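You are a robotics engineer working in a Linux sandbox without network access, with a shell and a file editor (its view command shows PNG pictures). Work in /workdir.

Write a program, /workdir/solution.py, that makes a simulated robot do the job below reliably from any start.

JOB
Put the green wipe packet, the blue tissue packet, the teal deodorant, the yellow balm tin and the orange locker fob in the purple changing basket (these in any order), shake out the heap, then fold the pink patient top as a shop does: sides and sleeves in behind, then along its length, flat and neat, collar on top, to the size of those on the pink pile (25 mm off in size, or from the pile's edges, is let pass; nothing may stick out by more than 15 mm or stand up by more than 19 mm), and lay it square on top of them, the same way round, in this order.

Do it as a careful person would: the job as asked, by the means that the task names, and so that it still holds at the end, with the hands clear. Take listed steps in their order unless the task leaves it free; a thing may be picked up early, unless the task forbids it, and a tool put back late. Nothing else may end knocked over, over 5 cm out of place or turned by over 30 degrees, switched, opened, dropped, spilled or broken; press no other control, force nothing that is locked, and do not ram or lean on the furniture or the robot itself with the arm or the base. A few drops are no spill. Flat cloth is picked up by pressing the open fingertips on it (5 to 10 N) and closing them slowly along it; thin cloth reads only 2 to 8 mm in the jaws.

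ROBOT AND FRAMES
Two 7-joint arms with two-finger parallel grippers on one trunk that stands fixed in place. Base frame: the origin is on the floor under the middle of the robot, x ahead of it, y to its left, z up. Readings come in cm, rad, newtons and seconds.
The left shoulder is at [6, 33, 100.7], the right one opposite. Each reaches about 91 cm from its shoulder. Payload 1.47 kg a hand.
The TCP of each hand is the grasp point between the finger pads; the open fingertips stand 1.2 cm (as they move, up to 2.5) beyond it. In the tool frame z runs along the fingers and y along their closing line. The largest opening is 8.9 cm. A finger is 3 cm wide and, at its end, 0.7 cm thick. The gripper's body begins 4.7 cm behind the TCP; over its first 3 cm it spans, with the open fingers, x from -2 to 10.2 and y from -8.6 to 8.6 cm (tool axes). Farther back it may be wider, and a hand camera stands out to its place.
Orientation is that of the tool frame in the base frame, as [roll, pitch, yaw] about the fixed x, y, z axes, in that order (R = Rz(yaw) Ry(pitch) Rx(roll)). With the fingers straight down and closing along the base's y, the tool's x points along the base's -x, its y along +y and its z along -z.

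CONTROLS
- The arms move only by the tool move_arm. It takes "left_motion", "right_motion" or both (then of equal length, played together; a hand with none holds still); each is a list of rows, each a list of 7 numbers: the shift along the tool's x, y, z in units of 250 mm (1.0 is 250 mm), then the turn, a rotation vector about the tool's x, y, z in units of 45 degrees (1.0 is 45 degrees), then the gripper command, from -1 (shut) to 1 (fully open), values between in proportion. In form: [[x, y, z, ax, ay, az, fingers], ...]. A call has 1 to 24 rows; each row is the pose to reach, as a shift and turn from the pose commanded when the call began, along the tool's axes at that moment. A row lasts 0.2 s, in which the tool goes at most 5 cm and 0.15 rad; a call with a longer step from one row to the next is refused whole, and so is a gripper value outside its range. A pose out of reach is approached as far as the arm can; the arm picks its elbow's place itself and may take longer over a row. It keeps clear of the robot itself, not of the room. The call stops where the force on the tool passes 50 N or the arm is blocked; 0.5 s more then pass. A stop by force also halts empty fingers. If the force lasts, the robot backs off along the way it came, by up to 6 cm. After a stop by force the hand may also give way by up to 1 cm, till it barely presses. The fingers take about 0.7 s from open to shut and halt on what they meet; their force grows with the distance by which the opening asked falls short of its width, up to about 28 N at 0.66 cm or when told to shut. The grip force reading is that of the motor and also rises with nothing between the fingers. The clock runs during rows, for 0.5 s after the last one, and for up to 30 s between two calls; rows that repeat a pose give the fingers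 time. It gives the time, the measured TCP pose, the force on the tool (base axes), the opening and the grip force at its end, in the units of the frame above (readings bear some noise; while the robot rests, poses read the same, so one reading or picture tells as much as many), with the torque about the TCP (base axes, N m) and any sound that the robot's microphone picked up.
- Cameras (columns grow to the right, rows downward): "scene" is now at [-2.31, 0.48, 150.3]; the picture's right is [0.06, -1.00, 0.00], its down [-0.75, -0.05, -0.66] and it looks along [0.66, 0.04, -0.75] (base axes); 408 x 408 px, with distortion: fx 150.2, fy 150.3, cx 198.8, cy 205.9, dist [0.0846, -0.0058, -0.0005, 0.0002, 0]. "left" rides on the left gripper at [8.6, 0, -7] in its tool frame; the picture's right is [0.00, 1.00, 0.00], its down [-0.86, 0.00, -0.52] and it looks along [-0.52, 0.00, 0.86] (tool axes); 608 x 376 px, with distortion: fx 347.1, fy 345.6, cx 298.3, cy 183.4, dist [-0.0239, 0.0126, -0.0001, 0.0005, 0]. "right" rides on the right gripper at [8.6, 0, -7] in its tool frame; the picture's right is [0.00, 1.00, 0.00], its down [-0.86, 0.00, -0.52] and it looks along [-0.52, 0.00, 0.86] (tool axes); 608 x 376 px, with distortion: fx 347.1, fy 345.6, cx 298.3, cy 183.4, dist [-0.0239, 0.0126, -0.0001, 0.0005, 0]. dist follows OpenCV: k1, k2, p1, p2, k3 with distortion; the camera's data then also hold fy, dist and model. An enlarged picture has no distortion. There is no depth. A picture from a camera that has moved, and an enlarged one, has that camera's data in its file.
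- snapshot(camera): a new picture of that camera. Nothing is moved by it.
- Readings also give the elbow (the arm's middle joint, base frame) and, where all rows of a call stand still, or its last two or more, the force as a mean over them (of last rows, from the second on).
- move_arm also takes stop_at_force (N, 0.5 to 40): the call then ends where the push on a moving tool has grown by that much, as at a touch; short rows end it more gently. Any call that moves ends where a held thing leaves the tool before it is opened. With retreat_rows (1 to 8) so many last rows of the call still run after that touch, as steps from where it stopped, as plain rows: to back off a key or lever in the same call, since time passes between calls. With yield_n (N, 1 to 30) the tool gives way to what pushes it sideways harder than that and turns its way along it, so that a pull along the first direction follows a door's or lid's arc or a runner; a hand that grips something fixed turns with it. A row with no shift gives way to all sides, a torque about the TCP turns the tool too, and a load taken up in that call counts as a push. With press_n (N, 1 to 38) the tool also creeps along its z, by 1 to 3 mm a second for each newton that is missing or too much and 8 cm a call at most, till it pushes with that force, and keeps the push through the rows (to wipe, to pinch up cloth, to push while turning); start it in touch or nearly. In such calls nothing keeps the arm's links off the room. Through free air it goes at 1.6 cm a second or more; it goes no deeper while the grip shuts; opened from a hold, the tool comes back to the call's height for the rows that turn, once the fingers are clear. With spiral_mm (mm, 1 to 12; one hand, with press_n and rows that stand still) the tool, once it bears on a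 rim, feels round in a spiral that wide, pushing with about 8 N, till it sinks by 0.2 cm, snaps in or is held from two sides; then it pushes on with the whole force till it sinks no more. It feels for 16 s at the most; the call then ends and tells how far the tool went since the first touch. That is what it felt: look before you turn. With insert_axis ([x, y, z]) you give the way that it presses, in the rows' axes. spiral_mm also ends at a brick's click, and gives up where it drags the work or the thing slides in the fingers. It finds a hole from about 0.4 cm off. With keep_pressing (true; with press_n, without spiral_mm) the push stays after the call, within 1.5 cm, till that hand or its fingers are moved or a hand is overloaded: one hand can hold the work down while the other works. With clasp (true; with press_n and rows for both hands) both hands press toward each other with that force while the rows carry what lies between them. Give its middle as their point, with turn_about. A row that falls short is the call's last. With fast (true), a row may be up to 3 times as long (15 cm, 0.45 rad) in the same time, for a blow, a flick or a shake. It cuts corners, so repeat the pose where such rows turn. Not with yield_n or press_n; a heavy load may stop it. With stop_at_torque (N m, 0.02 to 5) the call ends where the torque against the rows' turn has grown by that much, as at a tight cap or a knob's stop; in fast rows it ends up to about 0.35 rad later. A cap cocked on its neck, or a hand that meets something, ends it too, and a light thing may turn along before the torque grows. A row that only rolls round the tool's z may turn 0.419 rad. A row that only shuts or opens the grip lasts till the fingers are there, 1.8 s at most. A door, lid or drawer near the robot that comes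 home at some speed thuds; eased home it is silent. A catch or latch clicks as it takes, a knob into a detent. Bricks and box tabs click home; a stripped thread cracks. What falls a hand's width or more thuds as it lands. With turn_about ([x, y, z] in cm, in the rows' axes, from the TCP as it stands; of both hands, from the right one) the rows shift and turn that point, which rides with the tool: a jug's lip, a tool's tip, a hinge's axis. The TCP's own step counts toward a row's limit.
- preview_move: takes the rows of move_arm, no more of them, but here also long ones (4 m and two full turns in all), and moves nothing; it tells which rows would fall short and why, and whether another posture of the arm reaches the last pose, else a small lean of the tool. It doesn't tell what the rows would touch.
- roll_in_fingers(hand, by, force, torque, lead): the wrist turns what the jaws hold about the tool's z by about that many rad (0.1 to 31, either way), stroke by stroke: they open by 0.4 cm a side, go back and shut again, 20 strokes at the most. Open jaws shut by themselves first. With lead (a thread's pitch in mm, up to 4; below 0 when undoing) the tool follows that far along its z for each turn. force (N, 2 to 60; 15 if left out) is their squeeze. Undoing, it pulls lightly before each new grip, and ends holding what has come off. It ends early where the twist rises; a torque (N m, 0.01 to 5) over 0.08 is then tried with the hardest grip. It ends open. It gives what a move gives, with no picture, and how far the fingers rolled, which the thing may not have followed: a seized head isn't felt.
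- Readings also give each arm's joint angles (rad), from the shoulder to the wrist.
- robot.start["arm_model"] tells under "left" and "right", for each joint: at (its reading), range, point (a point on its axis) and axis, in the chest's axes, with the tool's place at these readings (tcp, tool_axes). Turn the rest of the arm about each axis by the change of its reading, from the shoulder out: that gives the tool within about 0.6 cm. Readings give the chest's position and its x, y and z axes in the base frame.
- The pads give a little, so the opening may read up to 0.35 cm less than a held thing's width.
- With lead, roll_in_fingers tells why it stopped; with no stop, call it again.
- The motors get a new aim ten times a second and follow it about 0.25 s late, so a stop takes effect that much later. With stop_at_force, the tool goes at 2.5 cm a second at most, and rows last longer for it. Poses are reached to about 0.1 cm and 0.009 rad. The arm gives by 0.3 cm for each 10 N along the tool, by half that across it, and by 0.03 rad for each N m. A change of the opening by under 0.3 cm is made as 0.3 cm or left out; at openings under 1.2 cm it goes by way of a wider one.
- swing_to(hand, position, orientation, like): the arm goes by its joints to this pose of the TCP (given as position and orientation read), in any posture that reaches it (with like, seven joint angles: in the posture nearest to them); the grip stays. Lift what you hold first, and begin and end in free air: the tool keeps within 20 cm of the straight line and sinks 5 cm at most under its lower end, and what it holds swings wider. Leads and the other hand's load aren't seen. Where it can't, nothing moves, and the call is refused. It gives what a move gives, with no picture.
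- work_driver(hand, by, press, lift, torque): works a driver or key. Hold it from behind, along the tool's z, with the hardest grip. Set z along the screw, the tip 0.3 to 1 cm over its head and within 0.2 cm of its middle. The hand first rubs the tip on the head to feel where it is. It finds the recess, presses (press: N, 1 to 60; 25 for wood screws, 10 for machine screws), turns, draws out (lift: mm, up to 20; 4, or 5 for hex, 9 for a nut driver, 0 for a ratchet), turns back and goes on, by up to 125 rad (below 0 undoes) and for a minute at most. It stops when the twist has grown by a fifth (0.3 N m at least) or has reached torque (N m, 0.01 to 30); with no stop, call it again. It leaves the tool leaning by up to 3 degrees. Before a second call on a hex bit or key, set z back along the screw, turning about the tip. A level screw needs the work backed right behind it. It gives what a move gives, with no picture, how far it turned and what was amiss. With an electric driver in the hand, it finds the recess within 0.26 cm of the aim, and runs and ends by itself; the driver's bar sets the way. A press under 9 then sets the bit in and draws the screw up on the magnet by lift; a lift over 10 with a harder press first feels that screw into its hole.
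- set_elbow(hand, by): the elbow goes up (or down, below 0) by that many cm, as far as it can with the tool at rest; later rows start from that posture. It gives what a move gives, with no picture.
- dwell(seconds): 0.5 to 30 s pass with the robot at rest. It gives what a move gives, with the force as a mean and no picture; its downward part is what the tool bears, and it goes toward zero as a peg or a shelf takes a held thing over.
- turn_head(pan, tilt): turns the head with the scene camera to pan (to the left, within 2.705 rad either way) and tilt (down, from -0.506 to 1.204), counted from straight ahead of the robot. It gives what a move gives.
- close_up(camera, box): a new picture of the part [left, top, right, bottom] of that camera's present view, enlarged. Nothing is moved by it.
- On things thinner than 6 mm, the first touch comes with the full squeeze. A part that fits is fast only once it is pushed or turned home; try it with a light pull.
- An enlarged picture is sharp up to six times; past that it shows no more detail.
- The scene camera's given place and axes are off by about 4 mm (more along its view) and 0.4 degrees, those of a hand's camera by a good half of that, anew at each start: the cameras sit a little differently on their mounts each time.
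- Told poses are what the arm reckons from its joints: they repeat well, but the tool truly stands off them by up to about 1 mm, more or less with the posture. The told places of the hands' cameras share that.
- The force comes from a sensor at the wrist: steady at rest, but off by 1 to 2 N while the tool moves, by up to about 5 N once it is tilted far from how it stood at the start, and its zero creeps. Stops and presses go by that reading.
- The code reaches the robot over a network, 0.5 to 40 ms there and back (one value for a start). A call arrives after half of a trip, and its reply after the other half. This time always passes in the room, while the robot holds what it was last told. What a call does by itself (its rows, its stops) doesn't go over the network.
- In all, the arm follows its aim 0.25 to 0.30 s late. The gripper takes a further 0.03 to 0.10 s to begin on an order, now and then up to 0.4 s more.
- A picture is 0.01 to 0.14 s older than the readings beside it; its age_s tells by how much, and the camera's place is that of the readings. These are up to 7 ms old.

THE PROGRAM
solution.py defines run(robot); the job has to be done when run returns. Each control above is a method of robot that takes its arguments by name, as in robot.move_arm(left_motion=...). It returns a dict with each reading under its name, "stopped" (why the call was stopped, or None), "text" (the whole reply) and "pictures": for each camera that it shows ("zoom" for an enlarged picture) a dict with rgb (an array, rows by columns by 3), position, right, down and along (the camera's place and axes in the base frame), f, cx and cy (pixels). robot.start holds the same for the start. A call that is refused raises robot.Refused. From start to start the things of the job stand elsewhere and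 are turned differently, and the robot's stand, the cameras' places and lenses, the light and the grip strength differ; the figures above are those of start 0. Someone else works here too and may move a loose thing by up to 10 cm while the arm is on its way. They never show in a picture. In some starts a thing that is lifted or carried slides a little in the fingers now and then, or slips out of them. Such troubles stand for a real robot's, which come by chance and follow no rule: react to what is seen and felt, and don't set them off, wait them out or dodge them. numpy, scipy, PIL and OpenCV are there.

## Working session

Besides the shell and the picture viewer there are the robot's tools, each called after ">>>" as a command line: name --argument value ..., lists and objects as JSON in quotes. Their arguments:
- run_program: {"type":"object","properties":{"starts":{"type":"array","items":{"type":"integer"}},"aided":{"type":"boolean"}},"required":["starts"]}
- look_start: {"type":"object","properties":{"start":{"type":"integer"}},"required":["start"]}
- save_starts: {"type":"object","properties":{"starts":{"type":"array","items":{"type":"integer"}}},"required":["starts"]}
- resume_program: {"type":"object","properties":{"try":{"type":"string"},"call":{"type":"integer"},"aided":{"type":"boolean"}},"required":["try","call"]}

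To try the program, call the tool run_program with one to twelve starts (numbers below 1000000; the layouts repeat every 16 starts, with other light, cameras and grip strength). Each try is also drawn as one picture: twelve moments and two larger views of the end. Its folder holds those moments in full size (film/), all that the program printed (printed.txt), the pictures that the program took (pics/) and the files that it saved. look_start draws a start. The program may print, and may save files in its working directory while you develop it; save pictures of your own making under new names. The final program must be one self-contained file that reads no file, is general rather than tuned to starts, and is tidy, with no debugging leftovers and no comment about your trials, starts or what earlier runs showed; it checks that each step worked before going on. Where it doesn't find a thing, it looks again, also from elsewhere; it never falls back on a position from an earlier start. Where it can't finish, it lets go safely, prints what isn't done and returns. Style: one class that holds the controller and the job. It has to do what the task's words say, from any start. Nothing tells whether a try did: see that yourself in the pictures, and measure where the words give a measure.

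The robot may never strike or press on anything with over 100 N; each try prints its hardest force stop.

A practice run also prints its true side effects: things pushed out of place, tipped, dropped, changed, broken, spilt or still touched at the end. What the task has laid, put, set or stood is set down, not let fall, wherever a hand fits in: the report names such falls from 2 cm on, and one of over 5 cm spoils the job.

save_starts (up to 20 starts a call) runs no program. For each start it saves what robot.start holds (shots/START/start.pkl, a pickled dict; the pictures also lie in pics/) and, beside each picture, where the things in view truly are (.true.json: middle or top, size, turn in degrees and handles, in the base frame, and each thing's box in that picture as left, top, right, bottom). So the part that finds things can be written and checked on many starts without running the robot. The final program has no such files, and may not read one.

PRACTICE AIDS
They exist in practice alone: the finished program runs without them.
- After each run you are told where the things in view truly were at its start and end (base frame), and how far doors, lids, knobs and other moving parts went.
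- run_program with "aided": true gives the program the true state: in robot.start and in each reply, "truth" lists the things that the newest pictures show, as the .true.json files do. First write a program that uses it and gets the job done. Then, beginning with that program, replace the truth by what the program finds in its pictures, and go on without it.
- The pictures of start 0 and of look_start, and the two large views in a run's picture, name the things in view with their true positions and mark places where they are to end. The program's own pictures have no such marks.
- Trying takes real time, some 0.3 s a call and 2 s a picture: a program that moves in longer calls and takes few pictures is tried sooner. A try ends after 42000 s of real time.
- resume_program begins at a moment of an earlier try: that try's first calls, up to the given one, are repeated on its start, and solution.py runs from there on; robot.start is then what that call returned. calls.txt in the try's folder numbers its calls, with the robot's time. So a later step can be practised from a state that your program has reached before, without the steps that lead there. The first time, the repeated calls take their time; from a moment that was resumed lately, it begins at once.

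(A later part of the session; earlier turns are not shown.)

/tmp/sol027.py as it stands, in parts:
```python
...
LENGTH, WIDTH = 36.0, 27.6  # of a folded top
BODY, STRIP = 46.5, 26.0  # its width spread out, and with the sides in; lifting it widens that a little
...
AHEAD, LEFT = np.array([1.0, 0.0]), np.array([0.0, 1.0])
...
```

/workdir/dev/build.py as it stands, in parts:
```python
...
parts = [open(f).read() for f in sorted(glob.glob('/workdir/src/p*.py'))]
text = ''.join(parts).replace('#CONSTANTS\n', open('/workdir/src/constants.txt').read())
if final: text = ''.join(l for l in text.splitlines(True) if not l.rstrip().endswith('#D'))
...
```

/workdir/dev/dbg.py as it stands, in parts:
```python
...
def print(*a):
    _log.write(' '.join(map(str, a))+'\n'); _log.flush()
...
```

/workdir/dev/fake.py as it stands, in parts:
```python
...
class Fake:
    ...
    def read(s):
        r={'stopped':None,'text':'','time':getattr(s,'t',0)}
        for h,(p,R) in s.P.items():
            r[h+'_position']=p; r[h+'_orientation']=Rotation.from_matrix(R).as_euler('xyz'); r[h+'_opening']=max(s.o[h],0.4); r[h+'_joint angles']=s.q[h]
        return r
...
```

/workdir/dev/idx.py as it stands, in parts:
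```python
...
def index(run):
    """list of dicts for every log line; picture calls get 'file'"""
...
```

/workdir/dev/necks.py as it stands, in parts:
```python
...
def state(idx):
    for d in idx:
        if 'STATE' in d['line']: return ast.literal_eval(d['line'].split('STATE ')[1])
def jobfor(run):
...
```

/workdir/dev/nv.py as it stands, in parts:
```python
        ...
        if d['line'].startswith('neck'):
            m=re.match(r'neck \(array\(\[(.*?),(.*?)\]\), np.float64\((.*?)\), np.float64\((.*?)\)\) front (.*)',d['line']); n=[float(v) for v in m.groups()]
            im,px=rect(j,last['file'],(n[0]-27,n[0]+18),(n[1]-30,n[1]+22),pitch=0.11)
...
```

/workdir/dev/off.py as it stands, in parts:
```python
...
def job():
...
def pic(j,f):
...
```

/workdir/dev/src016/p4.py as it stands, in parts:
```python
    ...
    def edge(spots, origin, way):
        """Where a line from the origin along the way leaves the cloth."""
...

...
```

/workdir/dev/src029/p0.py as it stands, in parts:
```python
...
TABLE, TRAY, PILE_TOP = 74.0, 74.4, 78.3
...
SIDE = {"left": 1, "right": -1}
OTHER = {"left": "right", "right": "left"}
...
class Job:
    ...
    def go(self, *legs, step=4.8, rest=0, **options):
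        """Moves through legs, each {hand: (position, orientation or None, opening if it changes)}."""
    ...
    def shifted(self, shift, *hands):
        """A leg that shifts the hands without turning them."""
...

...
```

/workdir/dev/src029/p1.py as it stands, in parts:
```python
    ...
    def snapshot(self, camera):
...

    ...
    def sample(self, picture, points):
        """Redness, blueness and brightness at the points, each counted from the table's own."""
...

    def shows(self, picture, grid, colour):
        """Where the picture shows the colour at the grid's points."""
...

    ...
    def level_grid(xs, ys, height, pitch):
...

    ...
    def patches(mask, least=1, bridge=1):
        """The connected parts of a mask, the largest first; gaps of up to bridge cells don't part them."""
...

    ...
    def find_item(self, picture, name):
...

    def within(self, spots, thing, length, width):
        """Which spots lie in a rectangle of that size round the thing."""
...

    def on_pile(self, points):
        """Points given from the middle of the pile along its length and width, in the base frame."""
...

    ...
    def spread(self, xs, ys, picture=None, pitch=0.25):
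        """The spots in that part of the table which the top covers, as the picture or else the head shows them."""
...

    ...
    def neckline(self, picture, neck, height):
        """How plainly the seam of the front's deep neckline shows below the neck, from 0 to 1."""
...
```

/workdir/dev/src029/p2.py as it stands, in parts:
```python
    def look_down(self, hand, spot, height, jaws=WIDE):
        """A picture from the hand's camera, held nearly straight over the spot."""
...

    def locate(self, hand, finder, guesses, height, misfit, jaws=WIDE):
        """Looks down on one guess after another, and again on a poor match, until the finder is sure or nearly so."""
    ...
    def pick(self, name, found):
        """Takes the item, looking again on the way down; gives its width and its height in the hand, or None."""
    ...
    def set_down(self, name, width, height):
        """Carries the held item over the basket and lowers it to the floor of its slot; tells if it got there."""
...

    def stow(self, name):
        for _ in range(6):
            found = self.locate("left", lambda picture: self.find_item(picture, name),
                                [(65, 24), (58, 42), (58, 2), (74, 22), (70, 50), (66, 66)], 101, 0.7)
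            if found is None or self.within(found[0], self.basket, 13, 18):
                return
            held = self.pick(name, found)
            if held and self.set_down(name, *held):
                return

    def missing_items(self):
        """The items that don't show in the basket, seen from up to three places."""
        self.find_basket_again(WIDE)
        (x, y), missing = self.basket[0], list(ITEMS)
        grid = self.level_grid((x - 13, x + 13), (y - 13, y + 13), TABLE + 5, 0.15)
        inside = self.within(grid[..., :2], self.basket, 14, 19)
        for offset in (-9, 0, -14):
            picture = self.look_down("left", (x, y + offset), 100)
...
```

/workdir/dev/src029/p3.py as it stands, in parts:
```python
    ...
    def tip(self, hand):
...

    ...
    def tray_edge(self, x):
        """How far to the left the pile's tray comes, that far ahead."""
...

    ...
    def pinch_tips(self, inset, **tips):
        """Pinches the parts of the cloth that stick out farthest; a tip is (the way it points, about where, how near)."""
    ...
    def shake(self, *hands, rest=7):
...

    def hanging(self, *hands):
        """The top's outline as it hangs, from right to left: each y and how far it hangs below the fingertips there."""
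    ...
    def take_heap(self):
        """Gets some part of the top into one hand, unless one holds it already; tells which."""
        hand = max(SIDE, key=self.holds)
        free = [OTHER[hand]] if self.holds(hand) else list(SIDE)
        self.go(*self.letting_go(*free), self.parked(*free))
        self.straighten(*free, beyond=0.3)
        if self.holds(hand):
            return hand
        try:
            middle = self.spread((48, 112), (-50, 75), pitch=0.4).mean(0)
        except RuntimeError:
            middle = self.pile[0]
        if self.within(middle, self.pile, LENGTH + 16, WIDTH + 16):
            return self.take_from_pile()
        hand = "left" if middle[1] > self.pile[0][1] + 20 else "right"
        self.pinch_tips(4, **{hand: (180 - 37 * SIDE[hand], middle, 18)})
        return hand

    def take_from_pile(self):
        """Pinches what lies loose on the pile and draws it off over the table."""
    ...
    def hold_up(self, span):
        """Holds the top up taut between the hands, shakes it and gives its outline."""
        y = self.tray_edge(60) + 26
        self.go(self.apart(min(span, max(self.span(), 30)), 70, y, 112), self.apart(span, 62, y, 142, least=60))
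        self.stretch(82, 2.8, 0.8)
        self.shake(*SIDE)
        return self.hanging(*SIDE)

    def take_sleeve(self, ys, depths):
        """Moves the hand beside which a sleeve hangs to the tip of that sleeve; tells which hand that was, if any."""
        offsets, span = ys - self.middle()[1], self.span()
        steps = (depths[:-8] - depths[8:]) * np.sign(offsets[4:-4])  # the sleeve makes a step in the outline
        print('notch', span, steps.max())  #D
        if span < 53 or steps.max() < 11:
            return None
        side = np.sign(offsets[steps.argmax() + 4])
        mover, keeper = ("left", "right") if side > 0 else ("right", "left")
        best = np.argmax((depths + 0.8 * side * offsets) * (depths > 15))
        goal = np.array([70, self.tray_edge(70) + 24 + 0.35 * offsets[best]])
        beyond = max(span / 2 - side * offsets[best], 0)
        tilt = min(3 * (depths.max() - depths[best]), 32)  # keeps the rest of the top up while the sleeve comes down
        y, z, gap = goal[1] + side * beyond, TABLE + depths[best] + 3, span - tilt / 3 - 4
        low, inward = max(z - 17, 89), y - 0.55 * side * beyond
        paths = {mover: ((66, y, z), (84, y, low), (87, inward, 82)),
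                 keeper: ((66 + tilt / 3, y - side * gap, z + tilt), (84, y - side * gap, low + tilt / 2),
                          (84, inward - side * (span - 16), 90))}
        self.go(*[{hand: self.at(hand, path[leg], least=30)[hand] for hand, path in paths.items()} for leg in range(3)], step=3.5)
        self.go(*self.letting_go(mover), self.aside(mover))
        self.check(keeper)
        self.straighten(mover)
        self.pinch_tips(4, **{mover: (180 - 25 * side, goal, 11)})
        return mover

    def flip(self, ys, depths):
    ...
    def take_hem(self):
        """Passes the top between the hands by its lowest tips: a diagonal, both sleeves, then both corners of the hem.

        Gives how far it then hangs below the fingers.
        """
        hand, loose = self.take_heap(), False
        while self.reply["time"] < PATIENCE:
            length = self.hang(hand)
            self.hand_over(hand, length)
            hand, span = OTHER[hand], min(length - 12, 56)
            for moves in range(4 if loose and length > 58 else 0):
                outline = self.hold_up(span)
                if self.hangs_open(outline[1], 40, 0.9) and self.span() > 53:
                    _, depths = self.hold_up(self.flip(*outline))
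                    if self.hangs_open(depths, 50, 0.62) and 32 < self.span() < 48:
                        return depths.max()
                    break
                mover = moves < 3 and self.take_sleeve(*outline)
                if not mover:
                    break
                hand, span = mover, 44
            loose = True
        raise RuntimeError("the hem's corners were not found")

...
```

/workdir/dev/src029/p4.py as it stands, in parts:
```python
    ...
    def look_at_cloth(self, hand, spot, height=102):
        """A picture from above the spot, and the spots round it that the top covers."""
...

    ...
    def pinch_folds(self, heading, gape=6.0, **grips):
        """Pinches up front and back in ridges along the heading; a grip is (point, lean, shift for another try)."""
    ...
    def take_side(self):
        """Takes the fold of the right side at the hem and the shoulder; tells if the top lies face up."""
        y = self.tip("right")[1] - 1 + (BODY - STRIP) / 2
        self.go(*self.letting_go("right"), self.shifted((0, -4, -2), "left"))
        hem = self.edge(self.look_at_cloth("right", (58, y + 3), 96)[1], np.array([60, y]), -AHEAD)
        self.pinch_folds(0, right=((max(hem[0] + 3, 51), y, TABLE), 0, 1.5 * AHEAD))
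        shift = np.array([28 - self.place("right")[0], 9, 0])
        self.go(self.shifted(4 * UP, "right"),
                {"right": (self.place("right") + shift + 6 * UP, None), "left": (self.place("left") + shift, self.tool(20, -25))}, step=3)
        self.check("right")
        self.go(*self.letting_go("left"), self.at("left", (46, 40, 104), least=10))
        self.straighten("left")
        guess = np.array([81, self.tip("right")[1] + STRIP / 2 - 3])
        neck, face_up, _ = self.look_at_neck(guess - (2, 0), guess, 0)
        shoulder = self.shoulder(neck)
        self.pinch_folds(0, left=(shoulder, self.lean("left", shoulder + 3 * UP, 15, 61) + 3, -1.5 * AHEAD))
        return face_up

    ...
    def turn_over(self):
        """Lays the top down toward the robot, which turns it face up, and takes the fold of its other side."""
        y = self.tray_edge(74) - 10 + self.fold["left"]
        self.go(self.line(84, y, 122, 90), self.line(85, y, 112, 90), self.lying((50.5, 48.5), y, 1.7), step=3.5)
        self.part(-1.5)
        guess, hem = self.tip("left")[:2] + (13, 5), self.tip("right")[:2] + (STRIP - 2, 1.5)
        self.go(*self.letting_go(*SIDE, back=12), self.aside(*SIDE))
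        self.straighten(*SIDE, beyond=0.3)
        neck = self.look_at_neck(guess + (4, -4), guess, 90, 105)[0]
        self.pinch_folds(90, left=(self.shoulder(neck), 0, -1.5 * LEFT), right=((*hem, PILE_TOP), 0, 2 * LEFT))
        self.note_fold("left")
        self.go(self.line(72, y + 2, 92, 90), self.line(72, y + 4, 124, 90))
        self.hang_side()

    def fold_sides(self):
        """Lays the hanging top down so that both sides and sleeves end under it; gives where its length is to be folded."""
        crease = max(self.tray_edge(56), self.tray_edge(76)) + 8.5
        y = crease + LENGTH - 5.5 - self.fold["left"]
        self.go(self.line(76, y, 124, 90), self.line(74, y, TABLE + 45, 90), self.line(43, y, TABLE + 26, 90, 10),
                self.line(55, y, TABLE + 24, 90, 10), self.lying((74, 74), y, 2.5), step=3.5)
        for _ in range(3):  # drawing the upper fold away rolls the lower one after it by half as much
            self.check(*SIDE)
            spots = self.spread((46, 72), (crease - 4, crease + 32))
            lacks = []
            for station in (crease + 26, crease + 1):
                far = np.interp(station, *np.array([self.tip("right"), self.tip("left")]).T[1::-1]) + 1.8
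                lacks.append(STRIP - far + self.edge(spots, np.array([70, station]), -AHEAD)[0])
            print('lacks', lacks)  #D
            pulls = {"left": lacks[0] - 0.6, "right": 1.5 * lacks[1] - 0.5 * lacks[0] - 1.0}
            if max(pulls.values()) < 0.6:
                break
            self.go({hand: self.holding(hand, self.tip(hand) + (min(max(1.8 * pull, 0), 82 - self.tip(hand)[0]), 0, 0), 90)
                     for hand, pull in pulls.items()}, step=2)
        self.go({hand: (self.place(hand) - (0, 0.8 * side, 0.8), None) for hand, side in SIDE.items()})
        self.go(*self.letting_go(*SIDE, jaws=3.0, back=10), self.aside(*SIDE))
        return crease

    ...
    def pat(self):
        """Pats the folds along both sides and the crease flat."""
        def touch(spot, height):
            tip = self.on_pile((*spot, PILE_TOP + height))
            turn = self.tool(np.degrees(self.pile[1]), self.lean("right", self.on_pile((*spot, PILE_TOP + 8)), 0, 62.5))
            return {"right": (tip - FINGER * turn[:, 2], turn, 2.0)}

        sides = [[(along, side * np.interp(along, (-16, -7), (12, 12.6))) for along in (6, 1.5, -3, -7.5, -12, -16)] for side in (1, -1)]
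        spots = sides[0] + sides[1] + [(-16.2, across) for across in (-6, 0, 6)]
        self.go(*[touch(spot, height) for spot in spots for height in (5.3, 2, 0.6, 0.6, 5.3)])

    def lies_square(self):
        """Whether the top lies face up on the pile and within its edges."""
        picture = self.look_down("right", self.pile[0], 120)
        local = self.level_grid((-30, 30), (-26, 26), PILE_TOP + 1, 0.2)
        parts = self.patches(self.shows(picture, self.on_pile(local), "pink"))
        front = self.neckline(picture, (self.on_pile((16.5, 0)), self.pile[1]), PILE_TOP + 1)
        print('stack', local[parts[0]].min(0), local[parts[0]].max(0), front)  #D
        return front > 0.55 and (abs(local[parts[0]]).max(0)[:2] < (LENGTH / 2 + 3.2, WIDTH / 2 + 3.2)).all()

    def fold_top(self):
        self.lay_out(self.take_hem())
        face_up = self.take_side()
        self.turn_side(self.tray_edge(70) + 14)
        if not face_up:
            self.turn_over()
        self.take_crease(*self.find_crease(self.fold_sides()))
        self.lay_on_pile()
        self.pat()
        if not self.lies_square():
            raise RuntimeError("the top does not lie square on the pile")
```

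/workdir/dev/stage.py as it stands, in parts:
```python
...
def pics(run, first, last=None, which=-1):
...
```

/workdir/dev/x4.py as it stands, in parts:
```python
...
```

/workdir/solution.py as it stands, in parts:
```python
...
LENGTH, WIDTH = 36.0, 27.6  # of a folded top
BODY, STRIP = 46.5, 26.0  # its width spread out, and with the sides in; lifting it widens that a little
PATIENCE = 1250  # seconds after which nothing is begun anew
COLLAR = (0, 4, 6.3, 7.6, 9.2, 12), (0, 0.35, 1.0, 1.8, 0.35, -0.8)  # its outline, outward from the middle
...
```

View /tmp/m.png

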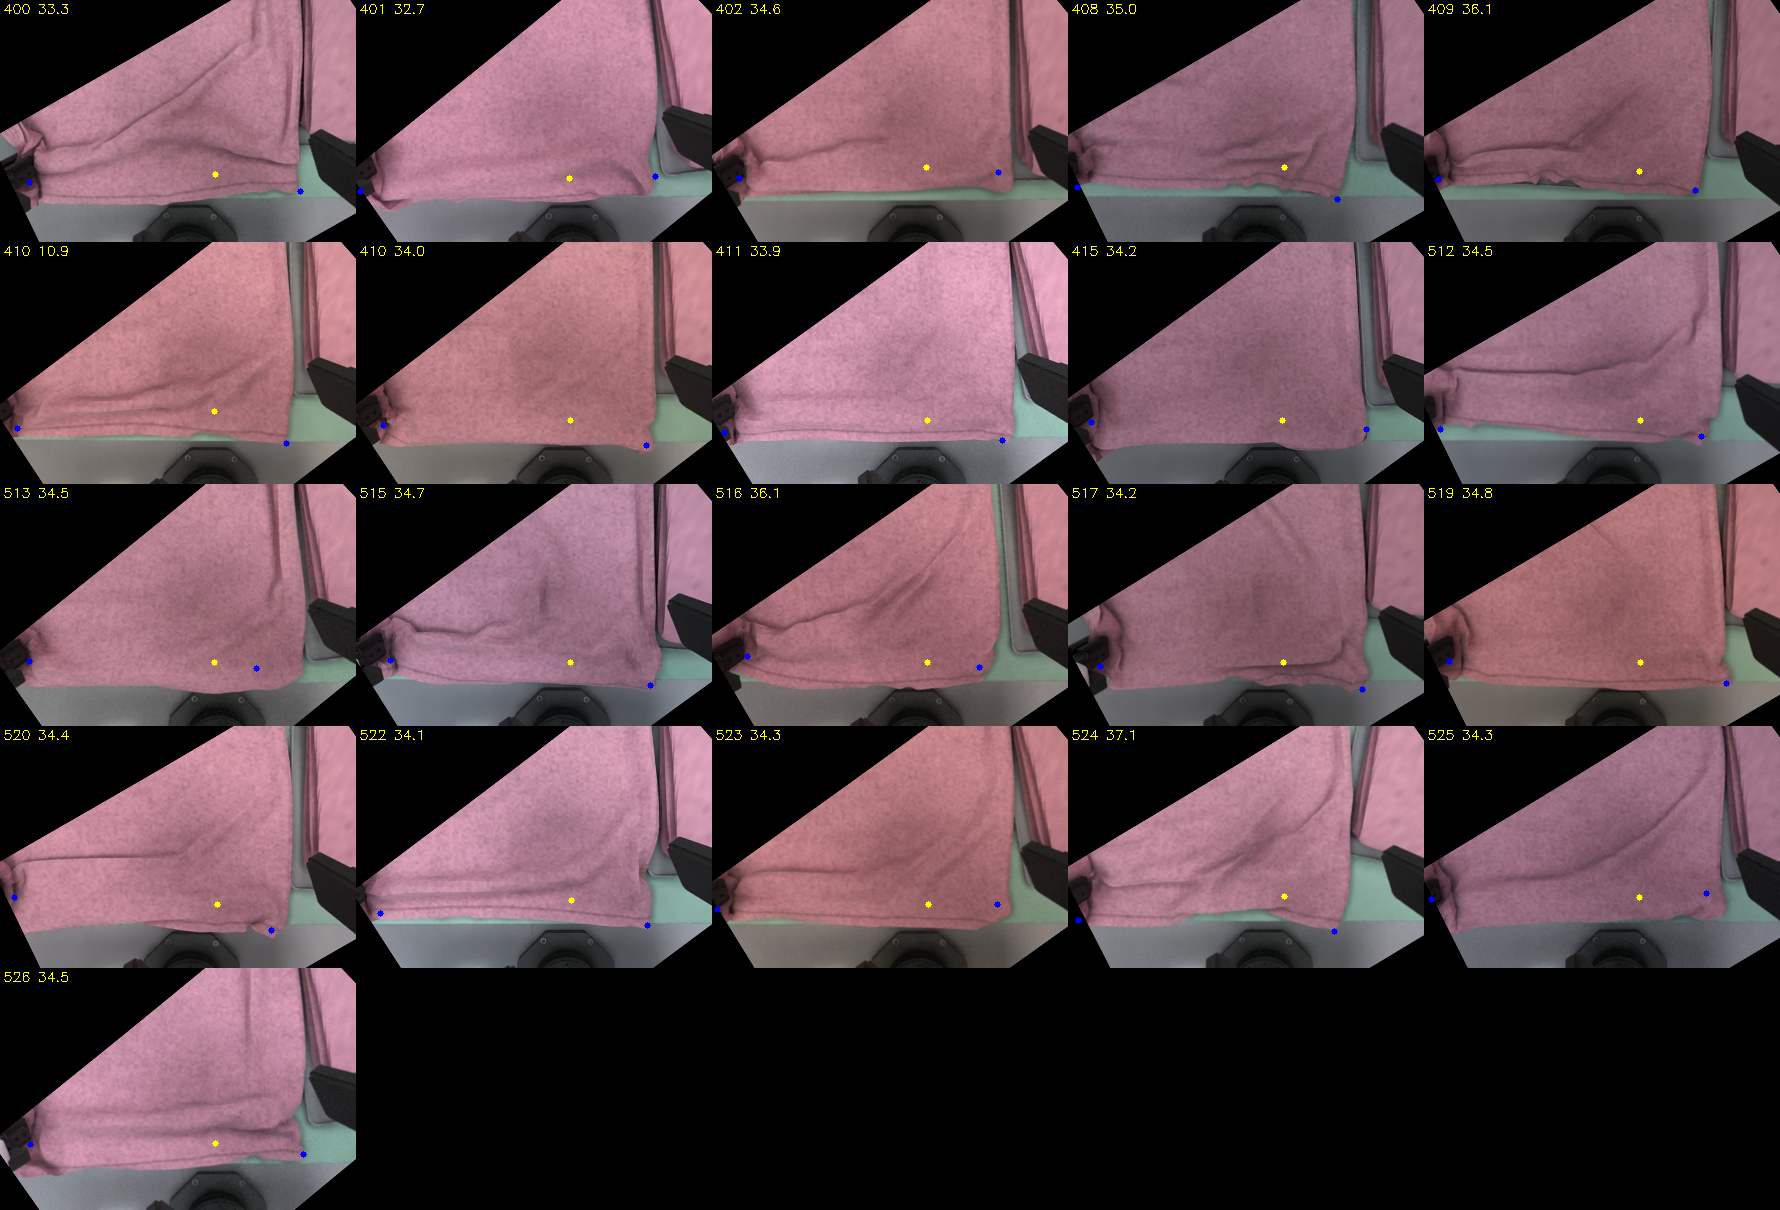

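```bash
cd /workdir; python3 - <<'E'
import re
def sub(path, old, new):
    t=open(path).read(); assert t.count(old)==1,(path,old,t.count(old)); open(path,'w').write(t.replace(old,new))
C,P2,P3,P4='src/constants.txt','src/p2.py','src/p3.py','src/p4.py'
sub(C,"BODY, STRIP = 46.5, 26.0","BODY, STRIP = 46.5, 25.0")
sub(C,"PATIENCE = 1250","PATIENCE = 1150")
sub(P2,'''    def stow(self, name):
        for _ in range(6):
            found = self.locate("left", lambda picture: self.find_item(picture, name),
                                [(65, 24), (58, 42), (58, 2), (74, 22), (70, 50), (66, 66)], 101, 0.7)
            if found is None or self.within(found[0], self.basket, 13, 18):
                return
            held = self.pick(name, found)
            if held and self.set_down(name, *held):
                return
''','''    def stow(self, name):
        """Puts the item in its slot. If it slips from the fingers it is taken up again, even from the basket's floor."""
        places, fetches = [(65, 24), (58, 42), (58, 2), (74, 22), (70, 50), (66, 66)], 0
        for _ in range(7):
            found = self.locate("left", lambda picture: self.find_item(picture, name), places, 101, 0.7)
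            if found is None:
                return
            if self.within(found[0], self.basket, 13, 18):
                if not fetches:
                    return
                fetches -= 1
            held = self.pick(name, found)
            if held:
                if self.set_down(name, *held):
                    return
                places, fetches = [self.basket[0], *places[-6:]], 2
''')
sub(P3,'''        try:
            middle = self.spread((48, 112), (-50, 75), pitch=0.4).mean(0)
        except RuntimeError:
            middle = self.pile[0]
        if self.within(middle, self.pile, LENGTH + 16, WIDTH + 16):
            return self.take_from_pile()
''','''        try:
            spots = self.spread((48, 112), (-50, 75), pitch=0.4)
        except RuntimeError:
            return self.take_from_pile()
        middle = spots.mean(0)
        print('heap', middle, len(spots) * 0.16)  #D
        if len(spots) * 0.4 ** 2 < 150 or self.within(middle, self.pile, LENGTH + 16, WIDTH + 16):
            return self.take_from_pile()
''')
sub(P3,'''    def take_sleeve(self, ys, depths):
        """Moves the hand beside which a sleeve hangs to the tip of that sleeve; tells which hand that was, if any."""
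        offsets, span = ys - self.middle()[1], self.span()
        steps = (depths[:-8] - depths[8:]) * np.sign(offsets[4:-4])  # the sleeve makes a step in the outline
        print('notch', span, steps.max())  #D
        if span < 53 or steps.max() < 11:
            return None
        side = np.sign(offsets[steps.argmax() + 4])
        mover, keeper = ("left", "right") if side > 0 else ("right", "left")
''','''    def find_sleeve(self, ys, depths):
        """The hand beside which a sleeve hangs, and whether it hangs free, as it does when the other hand has the other one."""
        offsets = ys - self.middle()[1]
        lowest = np.maximum(depths[:-8], depths[8:]) > depths.max() - 6
        steps = (depths[:-8] - depths[8:]) * np.sign(offsets[4:-4]) * lowest  # a free sleeve makes a step in the outline

        def bulge(hand):
            inward = self.span() / 2 - SIDE[hand] * offsets
            chord = np.maximum(inward + 2, 0) * depths[np.argmin(abs(inward - 16))] / 18
            return (depths - chord)[abs(inward - 5) < 11].max()

        print('notch', self.span(), steps.max(), [bulge(hand) for hand in SIDE])  #D
        if steps.max() < 13:
            return max(SIDE, key=bulge), False
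        return "left" if offsets[steps.argmax() + 4] > 0 else "right", True

    def take_sleeve(self, mover, ys, depths):
        """Lays down the sleeve that hangs beside that hand, and moves the hand to its tip."""
        offsets, span, keeper, side = ys - self.middle()[1], self.span(), OTHER[mover], SIDE[mover]
''')
sub(P3,'''        self.pinch_tips(4, **{mover: (180 - 25 * side, goal, 11)})
        return mover
''','''        self.pinch_tips(4, **{mover: (180 - 25 * side, goal, 11)})
''')
sub(P3,'''                mover = moves < 3 and self.take_sleeve(*outline)
                if not mover:
                    break
                hand, span = mover, 44
''','''                mover, free = self.find_sleeve(*outline)
                if self.span() < 55 or moves == 3 or (moves and not free):
                    break
                self.take_sleeve(mover, *outline)
                hand, span = OTHER[mover] if free else mover, 44
''')
sub(P4,'''        hem = self.edge(self.look_at_cloth("right", (58, y + 3), 96)[1], np.array([60, y]), -AHEAD)
        self.pinch_folds(0, right=((max(hem[0] + 3, 51), y, TABLE), 0, 1.5 * AHEAD))
''','''        picture, spots = self.look_at_cloth("right", (58, y + 3), 96)
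        x, flap = max(self.edge(spots, np.array([60, y]), -AHEAD)[0] + 3, 51), (BODY - STRIP) / 2 + 1
        bare = ~self.shows(picture, self.level_grid((x, x + 2), (y - flap, y), TABLE + 0.6, 0.2), "pink")
        print('bare', flap * bare.mean())  #D
        self.pinch_folds(0, right=((x, y + min(flap * bare.mean(), 4), TABLE), 0, 1.5 * AHEAD))
''')
sub(P4,'''        self.shake(*SIDE)
        self.hanging(*SIDE)

    def lying''','''        self.shake(*SIDE)

    def lying''')
sub(P4,'''        y = self.tray_edge(74) - 10 + self.fold["left"]
''','''        ys, depths = self.hanging(*SIDE)
        inset = np.clip(ys[np.argmax(depths > STRIP - 3)] - self.tip("right")[1] + 4, 1.5, 9)  # the hem may hang askew
        y = self.tray_edge(74) - 10 + self.fold["left"]
''')
sub(P4,"(STRIP - 2, 1.5)","(STRIP - 2, inset)")
sub(P4,"self.lying((74, 74), y, 2.5)","self.lying((72.5, 74), y, 2.5)")
sub(P4,'pulls = {"left": lacks[0] - 0.6,','pulls = {"left": lacks[0] - 1.1,')
sub(P4,'''        sides = [[(along, side * np.interp(along, (-16, -7), (12, 12.6))) for along in (6, 1.5, -3, -7.5, -12, -16)] for side in (1, -1)]
        spots = sides[0] + sides[1] + [(-16.2, across) for across in (-6, 0, 6)]
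        self.go(*[touch(spot, height) for spot in spots for height in (5.3, 2, 0.6, 0.6, 5.3)])
''','''        spots = [(along, side * (12 + along / 40)) for side in (1, -1) for along in (6, 1.5, -3, -7.5, -12, -16)]
        for spot in spots + [(-16.2, across) for across in (-6, 0, 6)]:
            if not self.go(*[touch(spot, height) for height in (5.3, 2, 0.6, 0.6, 5.3)]):
                self.go(touch(spot, 5.3))

    def relief(self, *pictures):
        """How far the highest part of the top on the pile stands above most of it, by matching its weave in two pictures."""
        heights, matches = PILE_TOP + np.arange(0, 6, 0.15), []
        for height in heights:
            grid = self.on_pile(self.level_grid((-15, 14), (-12, 12), height, 0.15))
            lights = [np.nan_to_num(self.sample(picture, grid)[..., 2]) for picture in pictures]
            one, other = (np.clip(light - cv2.GaussianBlur(light, (0, 0), 4), -0.08, 0.08) for light in lights)
            both, first, second = (cv2.GaussianBlur(product, (0, 0), 6) for product in (one * other, one ** 2, other ** 2))
            matches.append(both / np.sqrt(first * second + 1e-12))
        surface = heights[np.argmax(matches, 0)][np.max(matches, 0) > 0.45]
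        return np.percentile(surface, 99) - np.median(surface) if surface.size else 0.0
''')
sub(P4,'''        """Whether the top lies face up on the pile and within its edges."""
        picture = self.look_down("right", self.pile[0], 120)
        local = self.level_grid((-30, 30), (-26, 26), PILE_TOP + 1, 0.2)
        parts = self.patches(self.shows(picture, self.on_pile(local), "pink"))
        front = self.neckline(picture, (self.on_pile((16.5, 0)), self.pile[1]), PILE_TOP + 1)
        print('stack', local[parts[0]].min(0), local[parts[0]].max(0), front)  #D
        return front > 0.55 and (abs(local[parts[0]]).max(0)[:2] < (LENGTH / 2 + 3.2, WIDTH / 2 + 3.2)).all()
''','''        """Whether the top lies on the pile face up, flat, and of its size within its edges."""
        picture = self.look_down("right", self.pile[0], 120)
        self.go(self.shifted((0, -12, 0), "right"))
        relief = self.relief(picture, self.snapshot("right"))
        front = self.neckline(picture, (self.on_pile((16.5, 0)), self.pile[1]), PILE_TOP + 1)
        local = self.level_grid((-30, 30), (-26, 26), PILE_TOP + 1, 0.2)
        spots = local[self.patches(self.shows(picture, self.on_pile(local), "pink"))[0]][:, :2]
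        print('stack', spots.min(0), spots.max(0), front, relief)  #D
        excess = np.r_[2 * abs(spots).max(0) - 6.4, np.ptp(spots, axis=0) - 4] - (LENGTH, WIDTH) * 2
        return front > 0.55 and relief < 1.65 and excess.max() < 0
''')
E
python3 dev/build.py dbg.py views.py x4.py; cd dev; cat off.py; cat > rl.py <<'E'
import sys; ARGS=sys.argv[1:]; __name__='x'
exec(open('/workdir/dev/necks.py').read())
for a in ARGS:
  for RUN in sorted(glob.glob(f'/workdir/runs/{a}*')):
    idx=index(RUN); S=state(idx); j=job()
    if not S: continue
    j.pile=(np.array(S['pile'][0]),S['pile'][1]); j.table_tint={'right':np.array([0,0,5.],np.float32)}
    for v in [e for e in range(len(idx)) if idx[e]['line'].startswith('== views')]:
        ds=[e for e in idx[v:] if 'file' in e and '_right' in e['file']][:2]; P=[pic(j,e['file']) for e in ds]
        pre=[e for e in idx[:v] if 'file' in e][-1]; t=time.time()
        print(os.path.basename(RUN),ds[0]['n'],'top',round(ds[0].get('truth',{}).get('top_z',0)-78.3,1),'relief',round(j.relief(*P),2),round(time.time()-t,1), [round(j.relief(pic(j,pre['file']),p),2) for p in P] if a=='029' else '')
E
python3 rl.py 029 02[1-8]
```

```text
1134 lines
import sys, importlib.util, subprocess, json, glob, os, re, ast, pickle
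sys.path.insert(0,'/workdir/dev')
from util import *
np.set_printoptions(precision=2,suppress=True,linewidth=220)
parts=''.join(open(f).read() for f in sorted(glob.glob('/workdir/src/p*.py'))).replace('#CONSTANTS\n', open('/workdir/src/constants.txt').read())
exec(compile(parts,'job','exec'))
def job():
    j=Job.__new__(Job); j.table_tint={}; j.head_error=np.eye(3); return j
def pic(j,f):
    cam='left' if 'left' in f else 'right' if 'right' in f else 'scene'
    return j.develop(loadpic(f),cam)
def layout(s):
    T={}
    for f in glob.glob(f'/workdir/shots/{s%16}/pics/*.true.json'):
        for t in json.load(open(f))['things']: T.setdefault(t['name'],t)
    return TTraceback (most recent call last):
  File "/workdir/dev/rl.py", line 10, in <module>
    pre=[e for e in idx[:v] if 'file' in e][-1]; t=time.time()
                                                   ^^^^
NameError: name 'time' is not defined. Did you forget to import 'time'?
```

```bash
cd /workdir/dev; sed -i '1s/import sys;/import sys, time;/' rl.py; python3 rl.py 029 02[1-8] 2>&1 | sed 's/np.float64//g'
```

```text
029_start512 212 top 3.3 relief 0.9 0.2 [(1.05), (1.05)]
029_start513 317 top 3.3 relief 0.75 0.2 [(0.9), (0.75)]
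029_start515 240 top 3.2 relief 1.05 0.2 [(1.2), (1.2)]
029_start516 363 top 3.5 relief 1.05 0.2 [(0.9), (0.9)]
029_start519 411 top 3.3 relief 0.9 0.2 [(1.05), (0.9)]
029_start520 275 top 3.5 relief 0.9 0.2 [(1.05), (1.05)]
029_start522 229 top 3.1 relief 0.9 0.2 [(0.9), (0.9)]
029_start523 212 top 3.5 relief 0.9 0.2 [(0.75), (0.75)]
029_start524 214 top 4.6 relief 1.35 0.2 [(1.95), (2.1)]
029_start525 225 top 3.4 relief 1.2 0.2 [(1.2), (1.2)]
029_start526 243 top 3.5 relief 1.05 0.2 [(1.2), (1.05)]
025_start213 34 top 3.9 relief 1.65 0.4 
025_start213 45 top 3.9 relief 1.65 0.2 
026_start301 228 top 3.7 relief 1.8 0.2 
026_start304 214 top 4.3 relief 1.8 0.3 
026_start306 224 top 4.9 relief 0.9 0.2 
026_start307 212 top 5.0 relief 1.2 0.2 
026_start308 259 top 3.4 relief 0.6 0.2 
026_start309 211 top 4.3 relief 1.5 0.2 
027_start400 239 top 4.8 relief 1.65 0.2 
027_start400 248 top 3.9 relief 1.35 0.2 
027_start400 257 top 4.2 relief 1.2 0.2 
027_start402 212 top 4.5 relief 0.9 0.2 
027_start402 221 top 3.4 relief 0.9 0.2 
027_start402 230 top 3.5 relief 0.9 0.2 
027_start410 285 top 6.2 relief 2.85 0.2 
027_start410 294 top 4.5 relief 4.2 0.2 
027_start410 303 top 4.3 relief 1.65 0.2 
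027_start415 273 top 5.6 relief 1.95 0.2 
027_start415 282 top 3.8 relief 1.2 0.2 
027_start415 293 top 3.8 relief 1.05 0.2 
027_start415 302 top 4.4 relief 2.55 0.2 
Traceback (most recent call last):
  File "/workdir/dev/rl.py", line 5, in <module>
    idx=index(RUN); S=state(idx); j=job()
  File "/workdir/dev/idx.py", line 5, in index
    out = []; k = len(files) - len(re.findall(r'^#\d+ \d+s (?:snapshot|close_up)', open(run + '/log.txt').read(), re.M)); k = max(k, 0)
                                                                                   ~~~~^^^^^^^^^^^^^^^^^^
FileNotFoundError: [Errno 2] No such file or directory: '/workdir/runs/028_start412/log.txt'
```

```bash
cd /workdir/dev; cat > rl2.py <<'E'
import sys, time; ARGS=sys.argv[1:]; __name__='x'
exec(open('/workdir/dev/necks.py').read())
def surf(self,*pictures):
        heights, matches = PILE_TOP + np.arange(0, 6, 0.15), []
        for height in heights:
            grid = self.on_pile(self.level_grid((-15, 16), (-12, 12), height, 0.15))
            lights = [np.nan_to_num(self.sample(picture, grid)[..., 2]) for picture in pictures]
            one, other = (np.clip(light - cv2.GaussianBlur(light, (0, 0), 4), -0.08, 0.08) for light in lights)
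            both, first, second = (cv2.GaussianBlur(product, (0, 0), 6) for product in (one * other, one ** 2, other ** 2))
            matches.append(both / np.sqrt(first * second + 1e-12))
        return heights[np.argmax(matches, 0)],np.max(matches, 0)
ims=[]
for a in ARGS:
  for RUN in sorted(glob.glob(f'/workdir/runs/{a}*')):
    idx=index(RUN); S=state(idx); j=job()
    j.pile=(np.array(S['pile'][0]),S['pile'][1]); j.table_tint={'right':np.array([0,0,5.],np.float32)}
    for v in [e for e in range(len(idx)) if idx[e]['line'].startswith('== views')]:
        ds=[e for e in idx[v:] if 'file' in e and '_right' in e['file']][:2]; P=[pic(j,e['file']) for e in ds]
        pre=pic(j,[e for e in idx[:v] if 'file' in e][-1]['file']); out=[]; col=[]
        for pair in (P,(pre,P[0]),(pre,P[1])):
            H,M=surf(j,*pair); s=H[M>0.45]; out.append([round(float(np.percentile(s,q)-np.median(s)),2) for q in (98,99,99.5)]+[round(float(np.median(M)),2)])
            v=cv2.applyColorMap(np.clip((H-78.3)/4.5*255,0,255).astype(np.uint8),cv2.COLORMAP_JET); v[M<0.45]=0; col.append(v[::-1,::-1])
        ims.append(np.vstack(col))
        light=j.sample(pre,j.on_pile(j.level_grid((-14,14),(-11,11),PILE_TOP+2,0.2)))[...,2]
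        dark=cv2.GaussianBlur(light,(0,0),7)-cv2.GaussianBlur(light,(0,0),1.5)
        print(RUN[-3:],out,'dark',np.percentile(dark,[99,99.8]).round(3).tolist())
cv2.imwrite('/tmp/m.png',np.hstack(ims))
E
python3 rl2.py 029
```

```text
512 [[1.05, 1.05, 1.05, 0.91], [0.9, 1.05, 1.05, 0.91], [1.05, 1.2, 1.2, 0.9]] dark [0.074, 0.091]
513 [[0.75, 0.75, 0.75, 0.77], [0.75, 0.9, 3.6, 0.76], [0.9, 0.9, 1.05, 0.74]] dark [0.083, 0.122]
515 [[1.2, 1.2, 1.2, 0.94], [1.2, 1.2, 1.2, 0.93], [1.05, 1.2, 1.2, 0.91]] dark [0.067, 0.094]
516 [[1.2, 1.2, 1.2, 0.81], [1.05, 1.05, 1.2, 0.81], [1.05, 1.05, 1.2, 0.8]] dark [0.064, 0.082]
519 [[0.9, 1.05, 1.05, 0.91], [0.9, 1.05, 1.05, 0.9], [1.05, 1.05, 1.2, 0.9]] dark [0.064, 0.083]
520 [[3.6, 3.9, 3.9, 0.86], [1.05, 1.05, 1.2, 0.89], [1.05, 1.05, 1.05, 0.88]] dark [0.068, 0.087]
522 [[0.9, 0.9, 1.2, 0.93], [0.75, 0.9, 0.9, 0.93], [0.9, 0.9, 1.05, 0.92]] dark [0.066, 0.087]
523 [[0.75, 1.05, 3.75, 0.81], [0.75, 0.9, 2.1, 0.8], [0.75, 0.75, 0.9, 0.81]] dark [0.067, 0.082]
524 [[1.35, 1.5, 1.5, 0.82], [1.95, 1.95, 2.1, 0.82], [1.95, 2.1, 2.25, 0.82]] dark [0.186, 0.231]
525 [[1.2, 1.35, 1.5, 0.73], [1.2, 1.35, 1.35, 0.78], [1.05, 1.2, 1.35, 0.76]] dark [0.065, 0.08]
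526 [[1.05, 1.2, 1.35, 0.77], [1.05, 1.2, 1.2, 0.76], [0.9, 0.9, 1.05, 0.71]] dark [0.059, 0.074]
```

View /tmp/m.png

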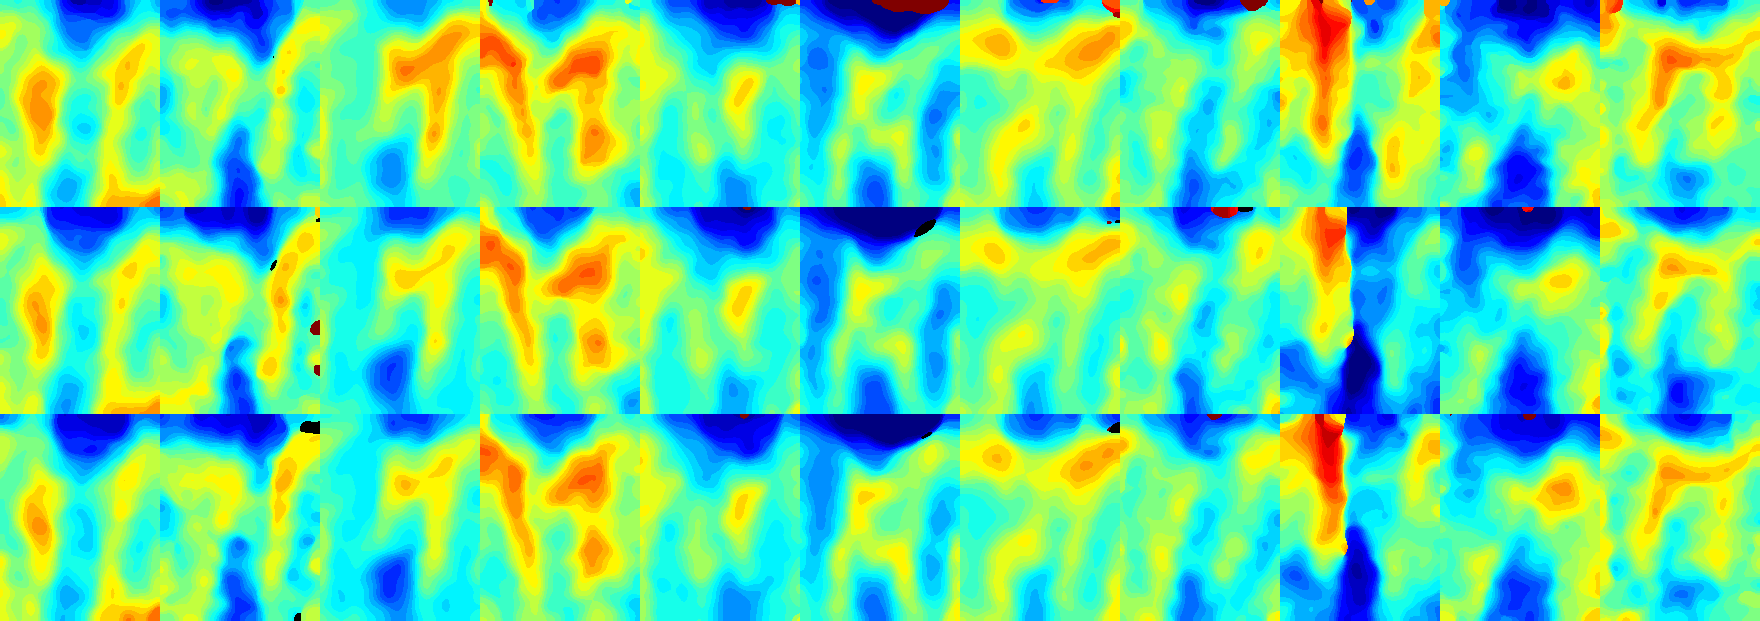

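```bash
cd /workdir; python3 - <<'E'
def sub(path, old, new):
    t=open(path).read(); assert t.count(old)==1,(path,old,t.count(old)); open(path,'w').write(t.replace(old,new))
P4='src/p4.py'
t=open(P4).read(); a=t.index('    def relief('); b=t.index('    def fold_top(')
t=t[:a]+'''    def grain(self, picture, height, blur):
        """How much lighter than its surroundings each spot of the top on the pile is, if it lies that high over the pile."""
        grid = self.on_pile(self.level_grid((-15, 13), (-11, 11), PILE_TOP + height, 0.15))
        light = np.nan_to_num(self.sample(picture, grid)[..., 2])
        return light - cv2.GaussianBlur(light, (0, 0), blur)

    def lies_flat(self, *pictures):
        """Whether the top shows no shadow of a pleat, and no lump where its weave is matched between two pictures."""
        shadow = -np.percentile(cv2.GaussianBlur(self.grain(pictures[0], 2, 9), (0, 0), 2), 1)
        heights, matches = np.arange(0, 6, 0.15), []
        for height in heights:
            one, other = (np.clip(self.grain(picture, height, 4), -0.08, 0.08) for picture in pictures)
            both, first, second = (cv2.GaussianBlur(product, (0, 0), 6) for product in (one * other, one ** 2, other ** 2))
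            matches.append(both / np.sqrt(first * second + 1e-12))
        surface = heights[np.argmax(matches, 0)]
        lump = np.mean((surface > np.median(surface) + 1.8) & (np.max(matches, 0) > 0.55))
        print('flat', shadow, lump, np.percentile(surface, [50, 98, 99.5]))  #D
        return shadow < 0.13 and lump < 0.015

    def lies_square(self):
        """Whether the top lies on the pile face up, flat, and of its size within its edges."""
        picture = self.look_down("right", self.pile[0], 120)
        self.go(self.shifted((0, -12, 0), "right"))
        flat = self.lies_flat(picture, self.snapshot("right"))
        front = self.neckline(picture, (self.on_pile((16.5, 0)), self.pile[1]), PILE_TOP + 1)
        local = self.level_grid((-30, 30), (-26, 26), PILE_TOP + 1, 0.2)
        parts = self.patches(self.shows(picture, self.on_pile(local), "pink"))
        spots, size = local[parts[0]][:, :2], np.array([LENGTH, WIDTH])
        print('stack', spots.min(0), spots.max(0), front)  #D
        return flat and front > 0.55 and (abs(spots) < size / 2 + 3.2).all() and (np.ptp(spots, axis=0) < size + 4).all()

'''+t[b:]
open(P4,'w').write(t)
E
cd dev; cat > rl.py <<'E'
import sys, time; ARGS=sys.argv[1:]; __name__='x'
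exec(open('/workdir/dev/necks.py').read())
for a in ARGS:
  for RUN in sorted(glob.glob(f'/workdir/runs/{a}*')):
    idx=index(RUN); S=state(idx); j=job()
    if not S: continue
    j.pile=(np.array(S['pile'][0]),S['pile'][1]); pic(j,[e for e in idx if 'file' in e and '_right' in e['file']][0]['file'])
    for v in [e for e in range(len(idx)) if idx[e]['line'].startswith('== views')]:
        ds=[e for e in idx[v:] if 'file' in e and '_right' in e['file']][:2]; P=[pic(j,e['file']) for e in ds]
        pre=[e for e in idx[:v] if 'file' in e][-1]; t=time.time()
        print(os.path.basename(RUN),ds[0]['n'],'top',round(ds[0].get('truth',{}).get('top_z',0)-78.3,1),end=' ')
        if a=='029':
            j.look_down=lambda *a:pic(j,pre['file']); j.go=j.shifted=lambda *a:None; j.snapshot=lambda c:P[0]; print(j.lies_square())
        else: print(j.lies_flat(*P))
E
python3 rl.py 029 026 027 2>&1 | sed 's/np.float64//g' | tr '\n' ' ' | sed 's/ 02\([0-9]_\)/\n02\1/g'; echo
cat > hp2.py <<'E'
import sys; ARGS=sys.argv[1:]; __name__='x'
exec(open('/workdir/dev/necks.py').read())
for run in sorted(sum([glob.glob(f'/workdir/runs/{a}*') for a in ARGS],[])):
    try: j,idx=jobfor(run)
    except Exception as e: continue
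    for i,d in enumerate(idx):
        if d['line'].startswith('== take_side'):
            rest=idx[i+1:]; pics=[e for e in rest if 'file' in e][:3]; pins=[e['line'] for e in rest if e['line'].startswith('pinch')][:1]
            if len(pics)<3 or 'right' not in pics[0]['file']: continue
            x,y,_=ast.literal_eval(pins[0][6:])['right'][0]; H2=sorted(pics[2]['truth']['own_corners'][:2],key=lambda q:-q[2]); picture=pic(j,pics[0]['file'])
            r=[]
            for flap in (11.25,11.75):
                bare = ~j.shows(picture, j.level_grid((x, x + 2), (y - flap, y), TABLE + 0.6, 0.2), "pink"); r.append(round(float(flap*bare.mean()),1))
            print(run[-3:],r,[round(124-q[2],1) for q in H2])
E
python3 hp2.py 027 029
```

```text
029_start512 212 top 3.3 flat 0.07151785 0.0 [2.25 3.15 3.3 ] stack [-18.6 -15.8] [18.2 14.8] 0.88146526 True
029_start513 317 top 3.3 flat 0.080722935 0.0 [2.25 3.   3.15] stack [-18.4 -14.6] [17.8 14.6] 0.90042824 True
029_start515 240 top 3.2 flat 0.063355565 0.0 [1.8 3.  3. ] stack [-17.6 -16.4] [20.  15.2] 0.68563086 True
029_start516 363 top 3.5 flat 0.06343301 0.0 [2.55 3.45 3.6 ] stack [-17.4 -15.2] [19.4 15.6] 0.8953371 True
029_start519 411 top 3.3 flat 0.060582425 0.0 [1.95 2.85 3.  ] stack [-18.2 -16.2] [18.6 14. ] 0.8174969 True
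029_start520 275 top 3.5 flat 0.06721927 0.0 [1.65 2.7  2.85] stack [-18.4 -15.6] [19.  14.6] 0.7745922 True
029_start522 229 top 3.1 flat 0.063306436 0.0 [2.25 3.   3.15] stack [-17.8 -15. ] [18.  15.8] 0.9163325 True
029_start523 212 top 3.5 flat 0.065708406 0.0 [2.1  2.85 2.85] stack [-17.6 -15. ] [18.4 14.2] 0.88893706 True
029_start524 214 top 4.6 flat 0.18319134 0.02233620721015679 [1.65 3.6  3.83] stack [-17.4 -15.2] [19.4 15. ] 0.6452763 False
029_start525 225 top 3.4 flat 0.06120652 0.0 [1.8  2.85 3.  ] stack [-18.6 -17.4] [18. 16.] 0.88777417 False
029_start526 243 top 3.5 flat 0.058609985 0.0 [1.95 3.   3.15] stack [-17.6 -16.2] [19.  16.4] 0.7222958 False
026_start301 228 top 3.7 flat 0.061341107 0.0 [1.95 3.   5.85] True
026_start304 214 top 4.3 flat 0.087036364 0.0007639419404125286 [2.1  4.8  5.85] True
026_start306 224 top 4.9 flat 0.33615178 0.0 [1.65 4.95 5.85] False
026_start307 212 top 5.0 flat 0.31989238 0.0 [2.25 4.05 5.7 ] False
026_start308 259 top 3.4 flat 0.059737064 0.0 [1.8  2.7  5.85] True
026_start309 211 top 4.3 flat 0.29933348 0.0 [2.25 3.9  5.7 ] False
027_start400 239 top 4.8 flat 0.07486852 0.0 [1.95 3.15 3.3 ] True
027_start400 248 top 3.9 flat 0.078064404 0.0 [1.95 3.15 3.15] True
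027_start400 257 top 4.2 flat 0.06479256 0.0 [1.8  2.85 3.  ] True
027_start402 212 top 4.5 flat 0.06352385 0.0 [1.95 2.7  2.85] True
027_start402 221 top 3.4 flat 0.059908792 0.0 [1.95 2.85 3.  ] True
027_start402 230 top 3.5 flat 0.060468744 0.0 [2.1  2.85 3.  ] True
027_start410 285 top 6.2 flat 0.123422086 0.06497144312270363 [3.   5.85 5.85] False
027_start410 294 top 4.5 flat 0.09656578 0.03404998362981556 [1.65 5.25 5.85] False
027_start410 303 top 4.3 flat 0.09267815 0.003856087889701335 [2.25 3.9  4.05] True
027_start415 273 top 5.6 flat 0.07296424 0.00927643784786642 [2.4 3.9 4.5] True
027_start415 282 top 3.8 flat 0.06046424 0.0009458328786059878 [2.7 3.9 3.9] True
027_start415 293 top 3.8 flat 0.060452156 0.0 [2.55 3.6  3.75] True
027_start415 302 top 4.4 flat 0.09115087 0.07217432427516461 [3.15 5.85 5.85] False 
400 [0.0, 0.5] [9.8, 33.3]
401 [0.0, 0.4] [10.3, 32.7]
402 [0.0, 0.0] [9.8, 34.6]
408 [2.7, 3.2] [5.8, 35.0]
409 [2.4, 2.9] [5.7, 36.1]
410 [0.8, 1.3] [-16.4, 10.9]
410 [0.0, 0.0] [10.1, 34.0]
411 [0.0, 0.0] [9.9, 33.9]
415 [0.0, 0.2] [9.2, 34.2]
512 [0.8, 1.3] [8.3, 34.5]
513 [0.0, 0.0] [7.6, 34.5]
515 [0.0, 0.0] [9.6, 34.7]
516 [2.1, 2.6] [7.0, 36.1]
517 [0.3, 0.8] [11.1, 34.2]
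519 [0.0, 0.3] [9.4, 34.8]
520 [1.3, 1.8] [8.0, 34.4]
522 [0.3, 0.8] [9.1, 34.1]
523 [0.0, 0.5] [9.3, 34.3]
524 [2.3, 2.8] [5.8, 37.1]
525 [0.0, 0.2] [7.7, 34.3]
526 [0.0, 0.0] [10.2, 34.5]
```

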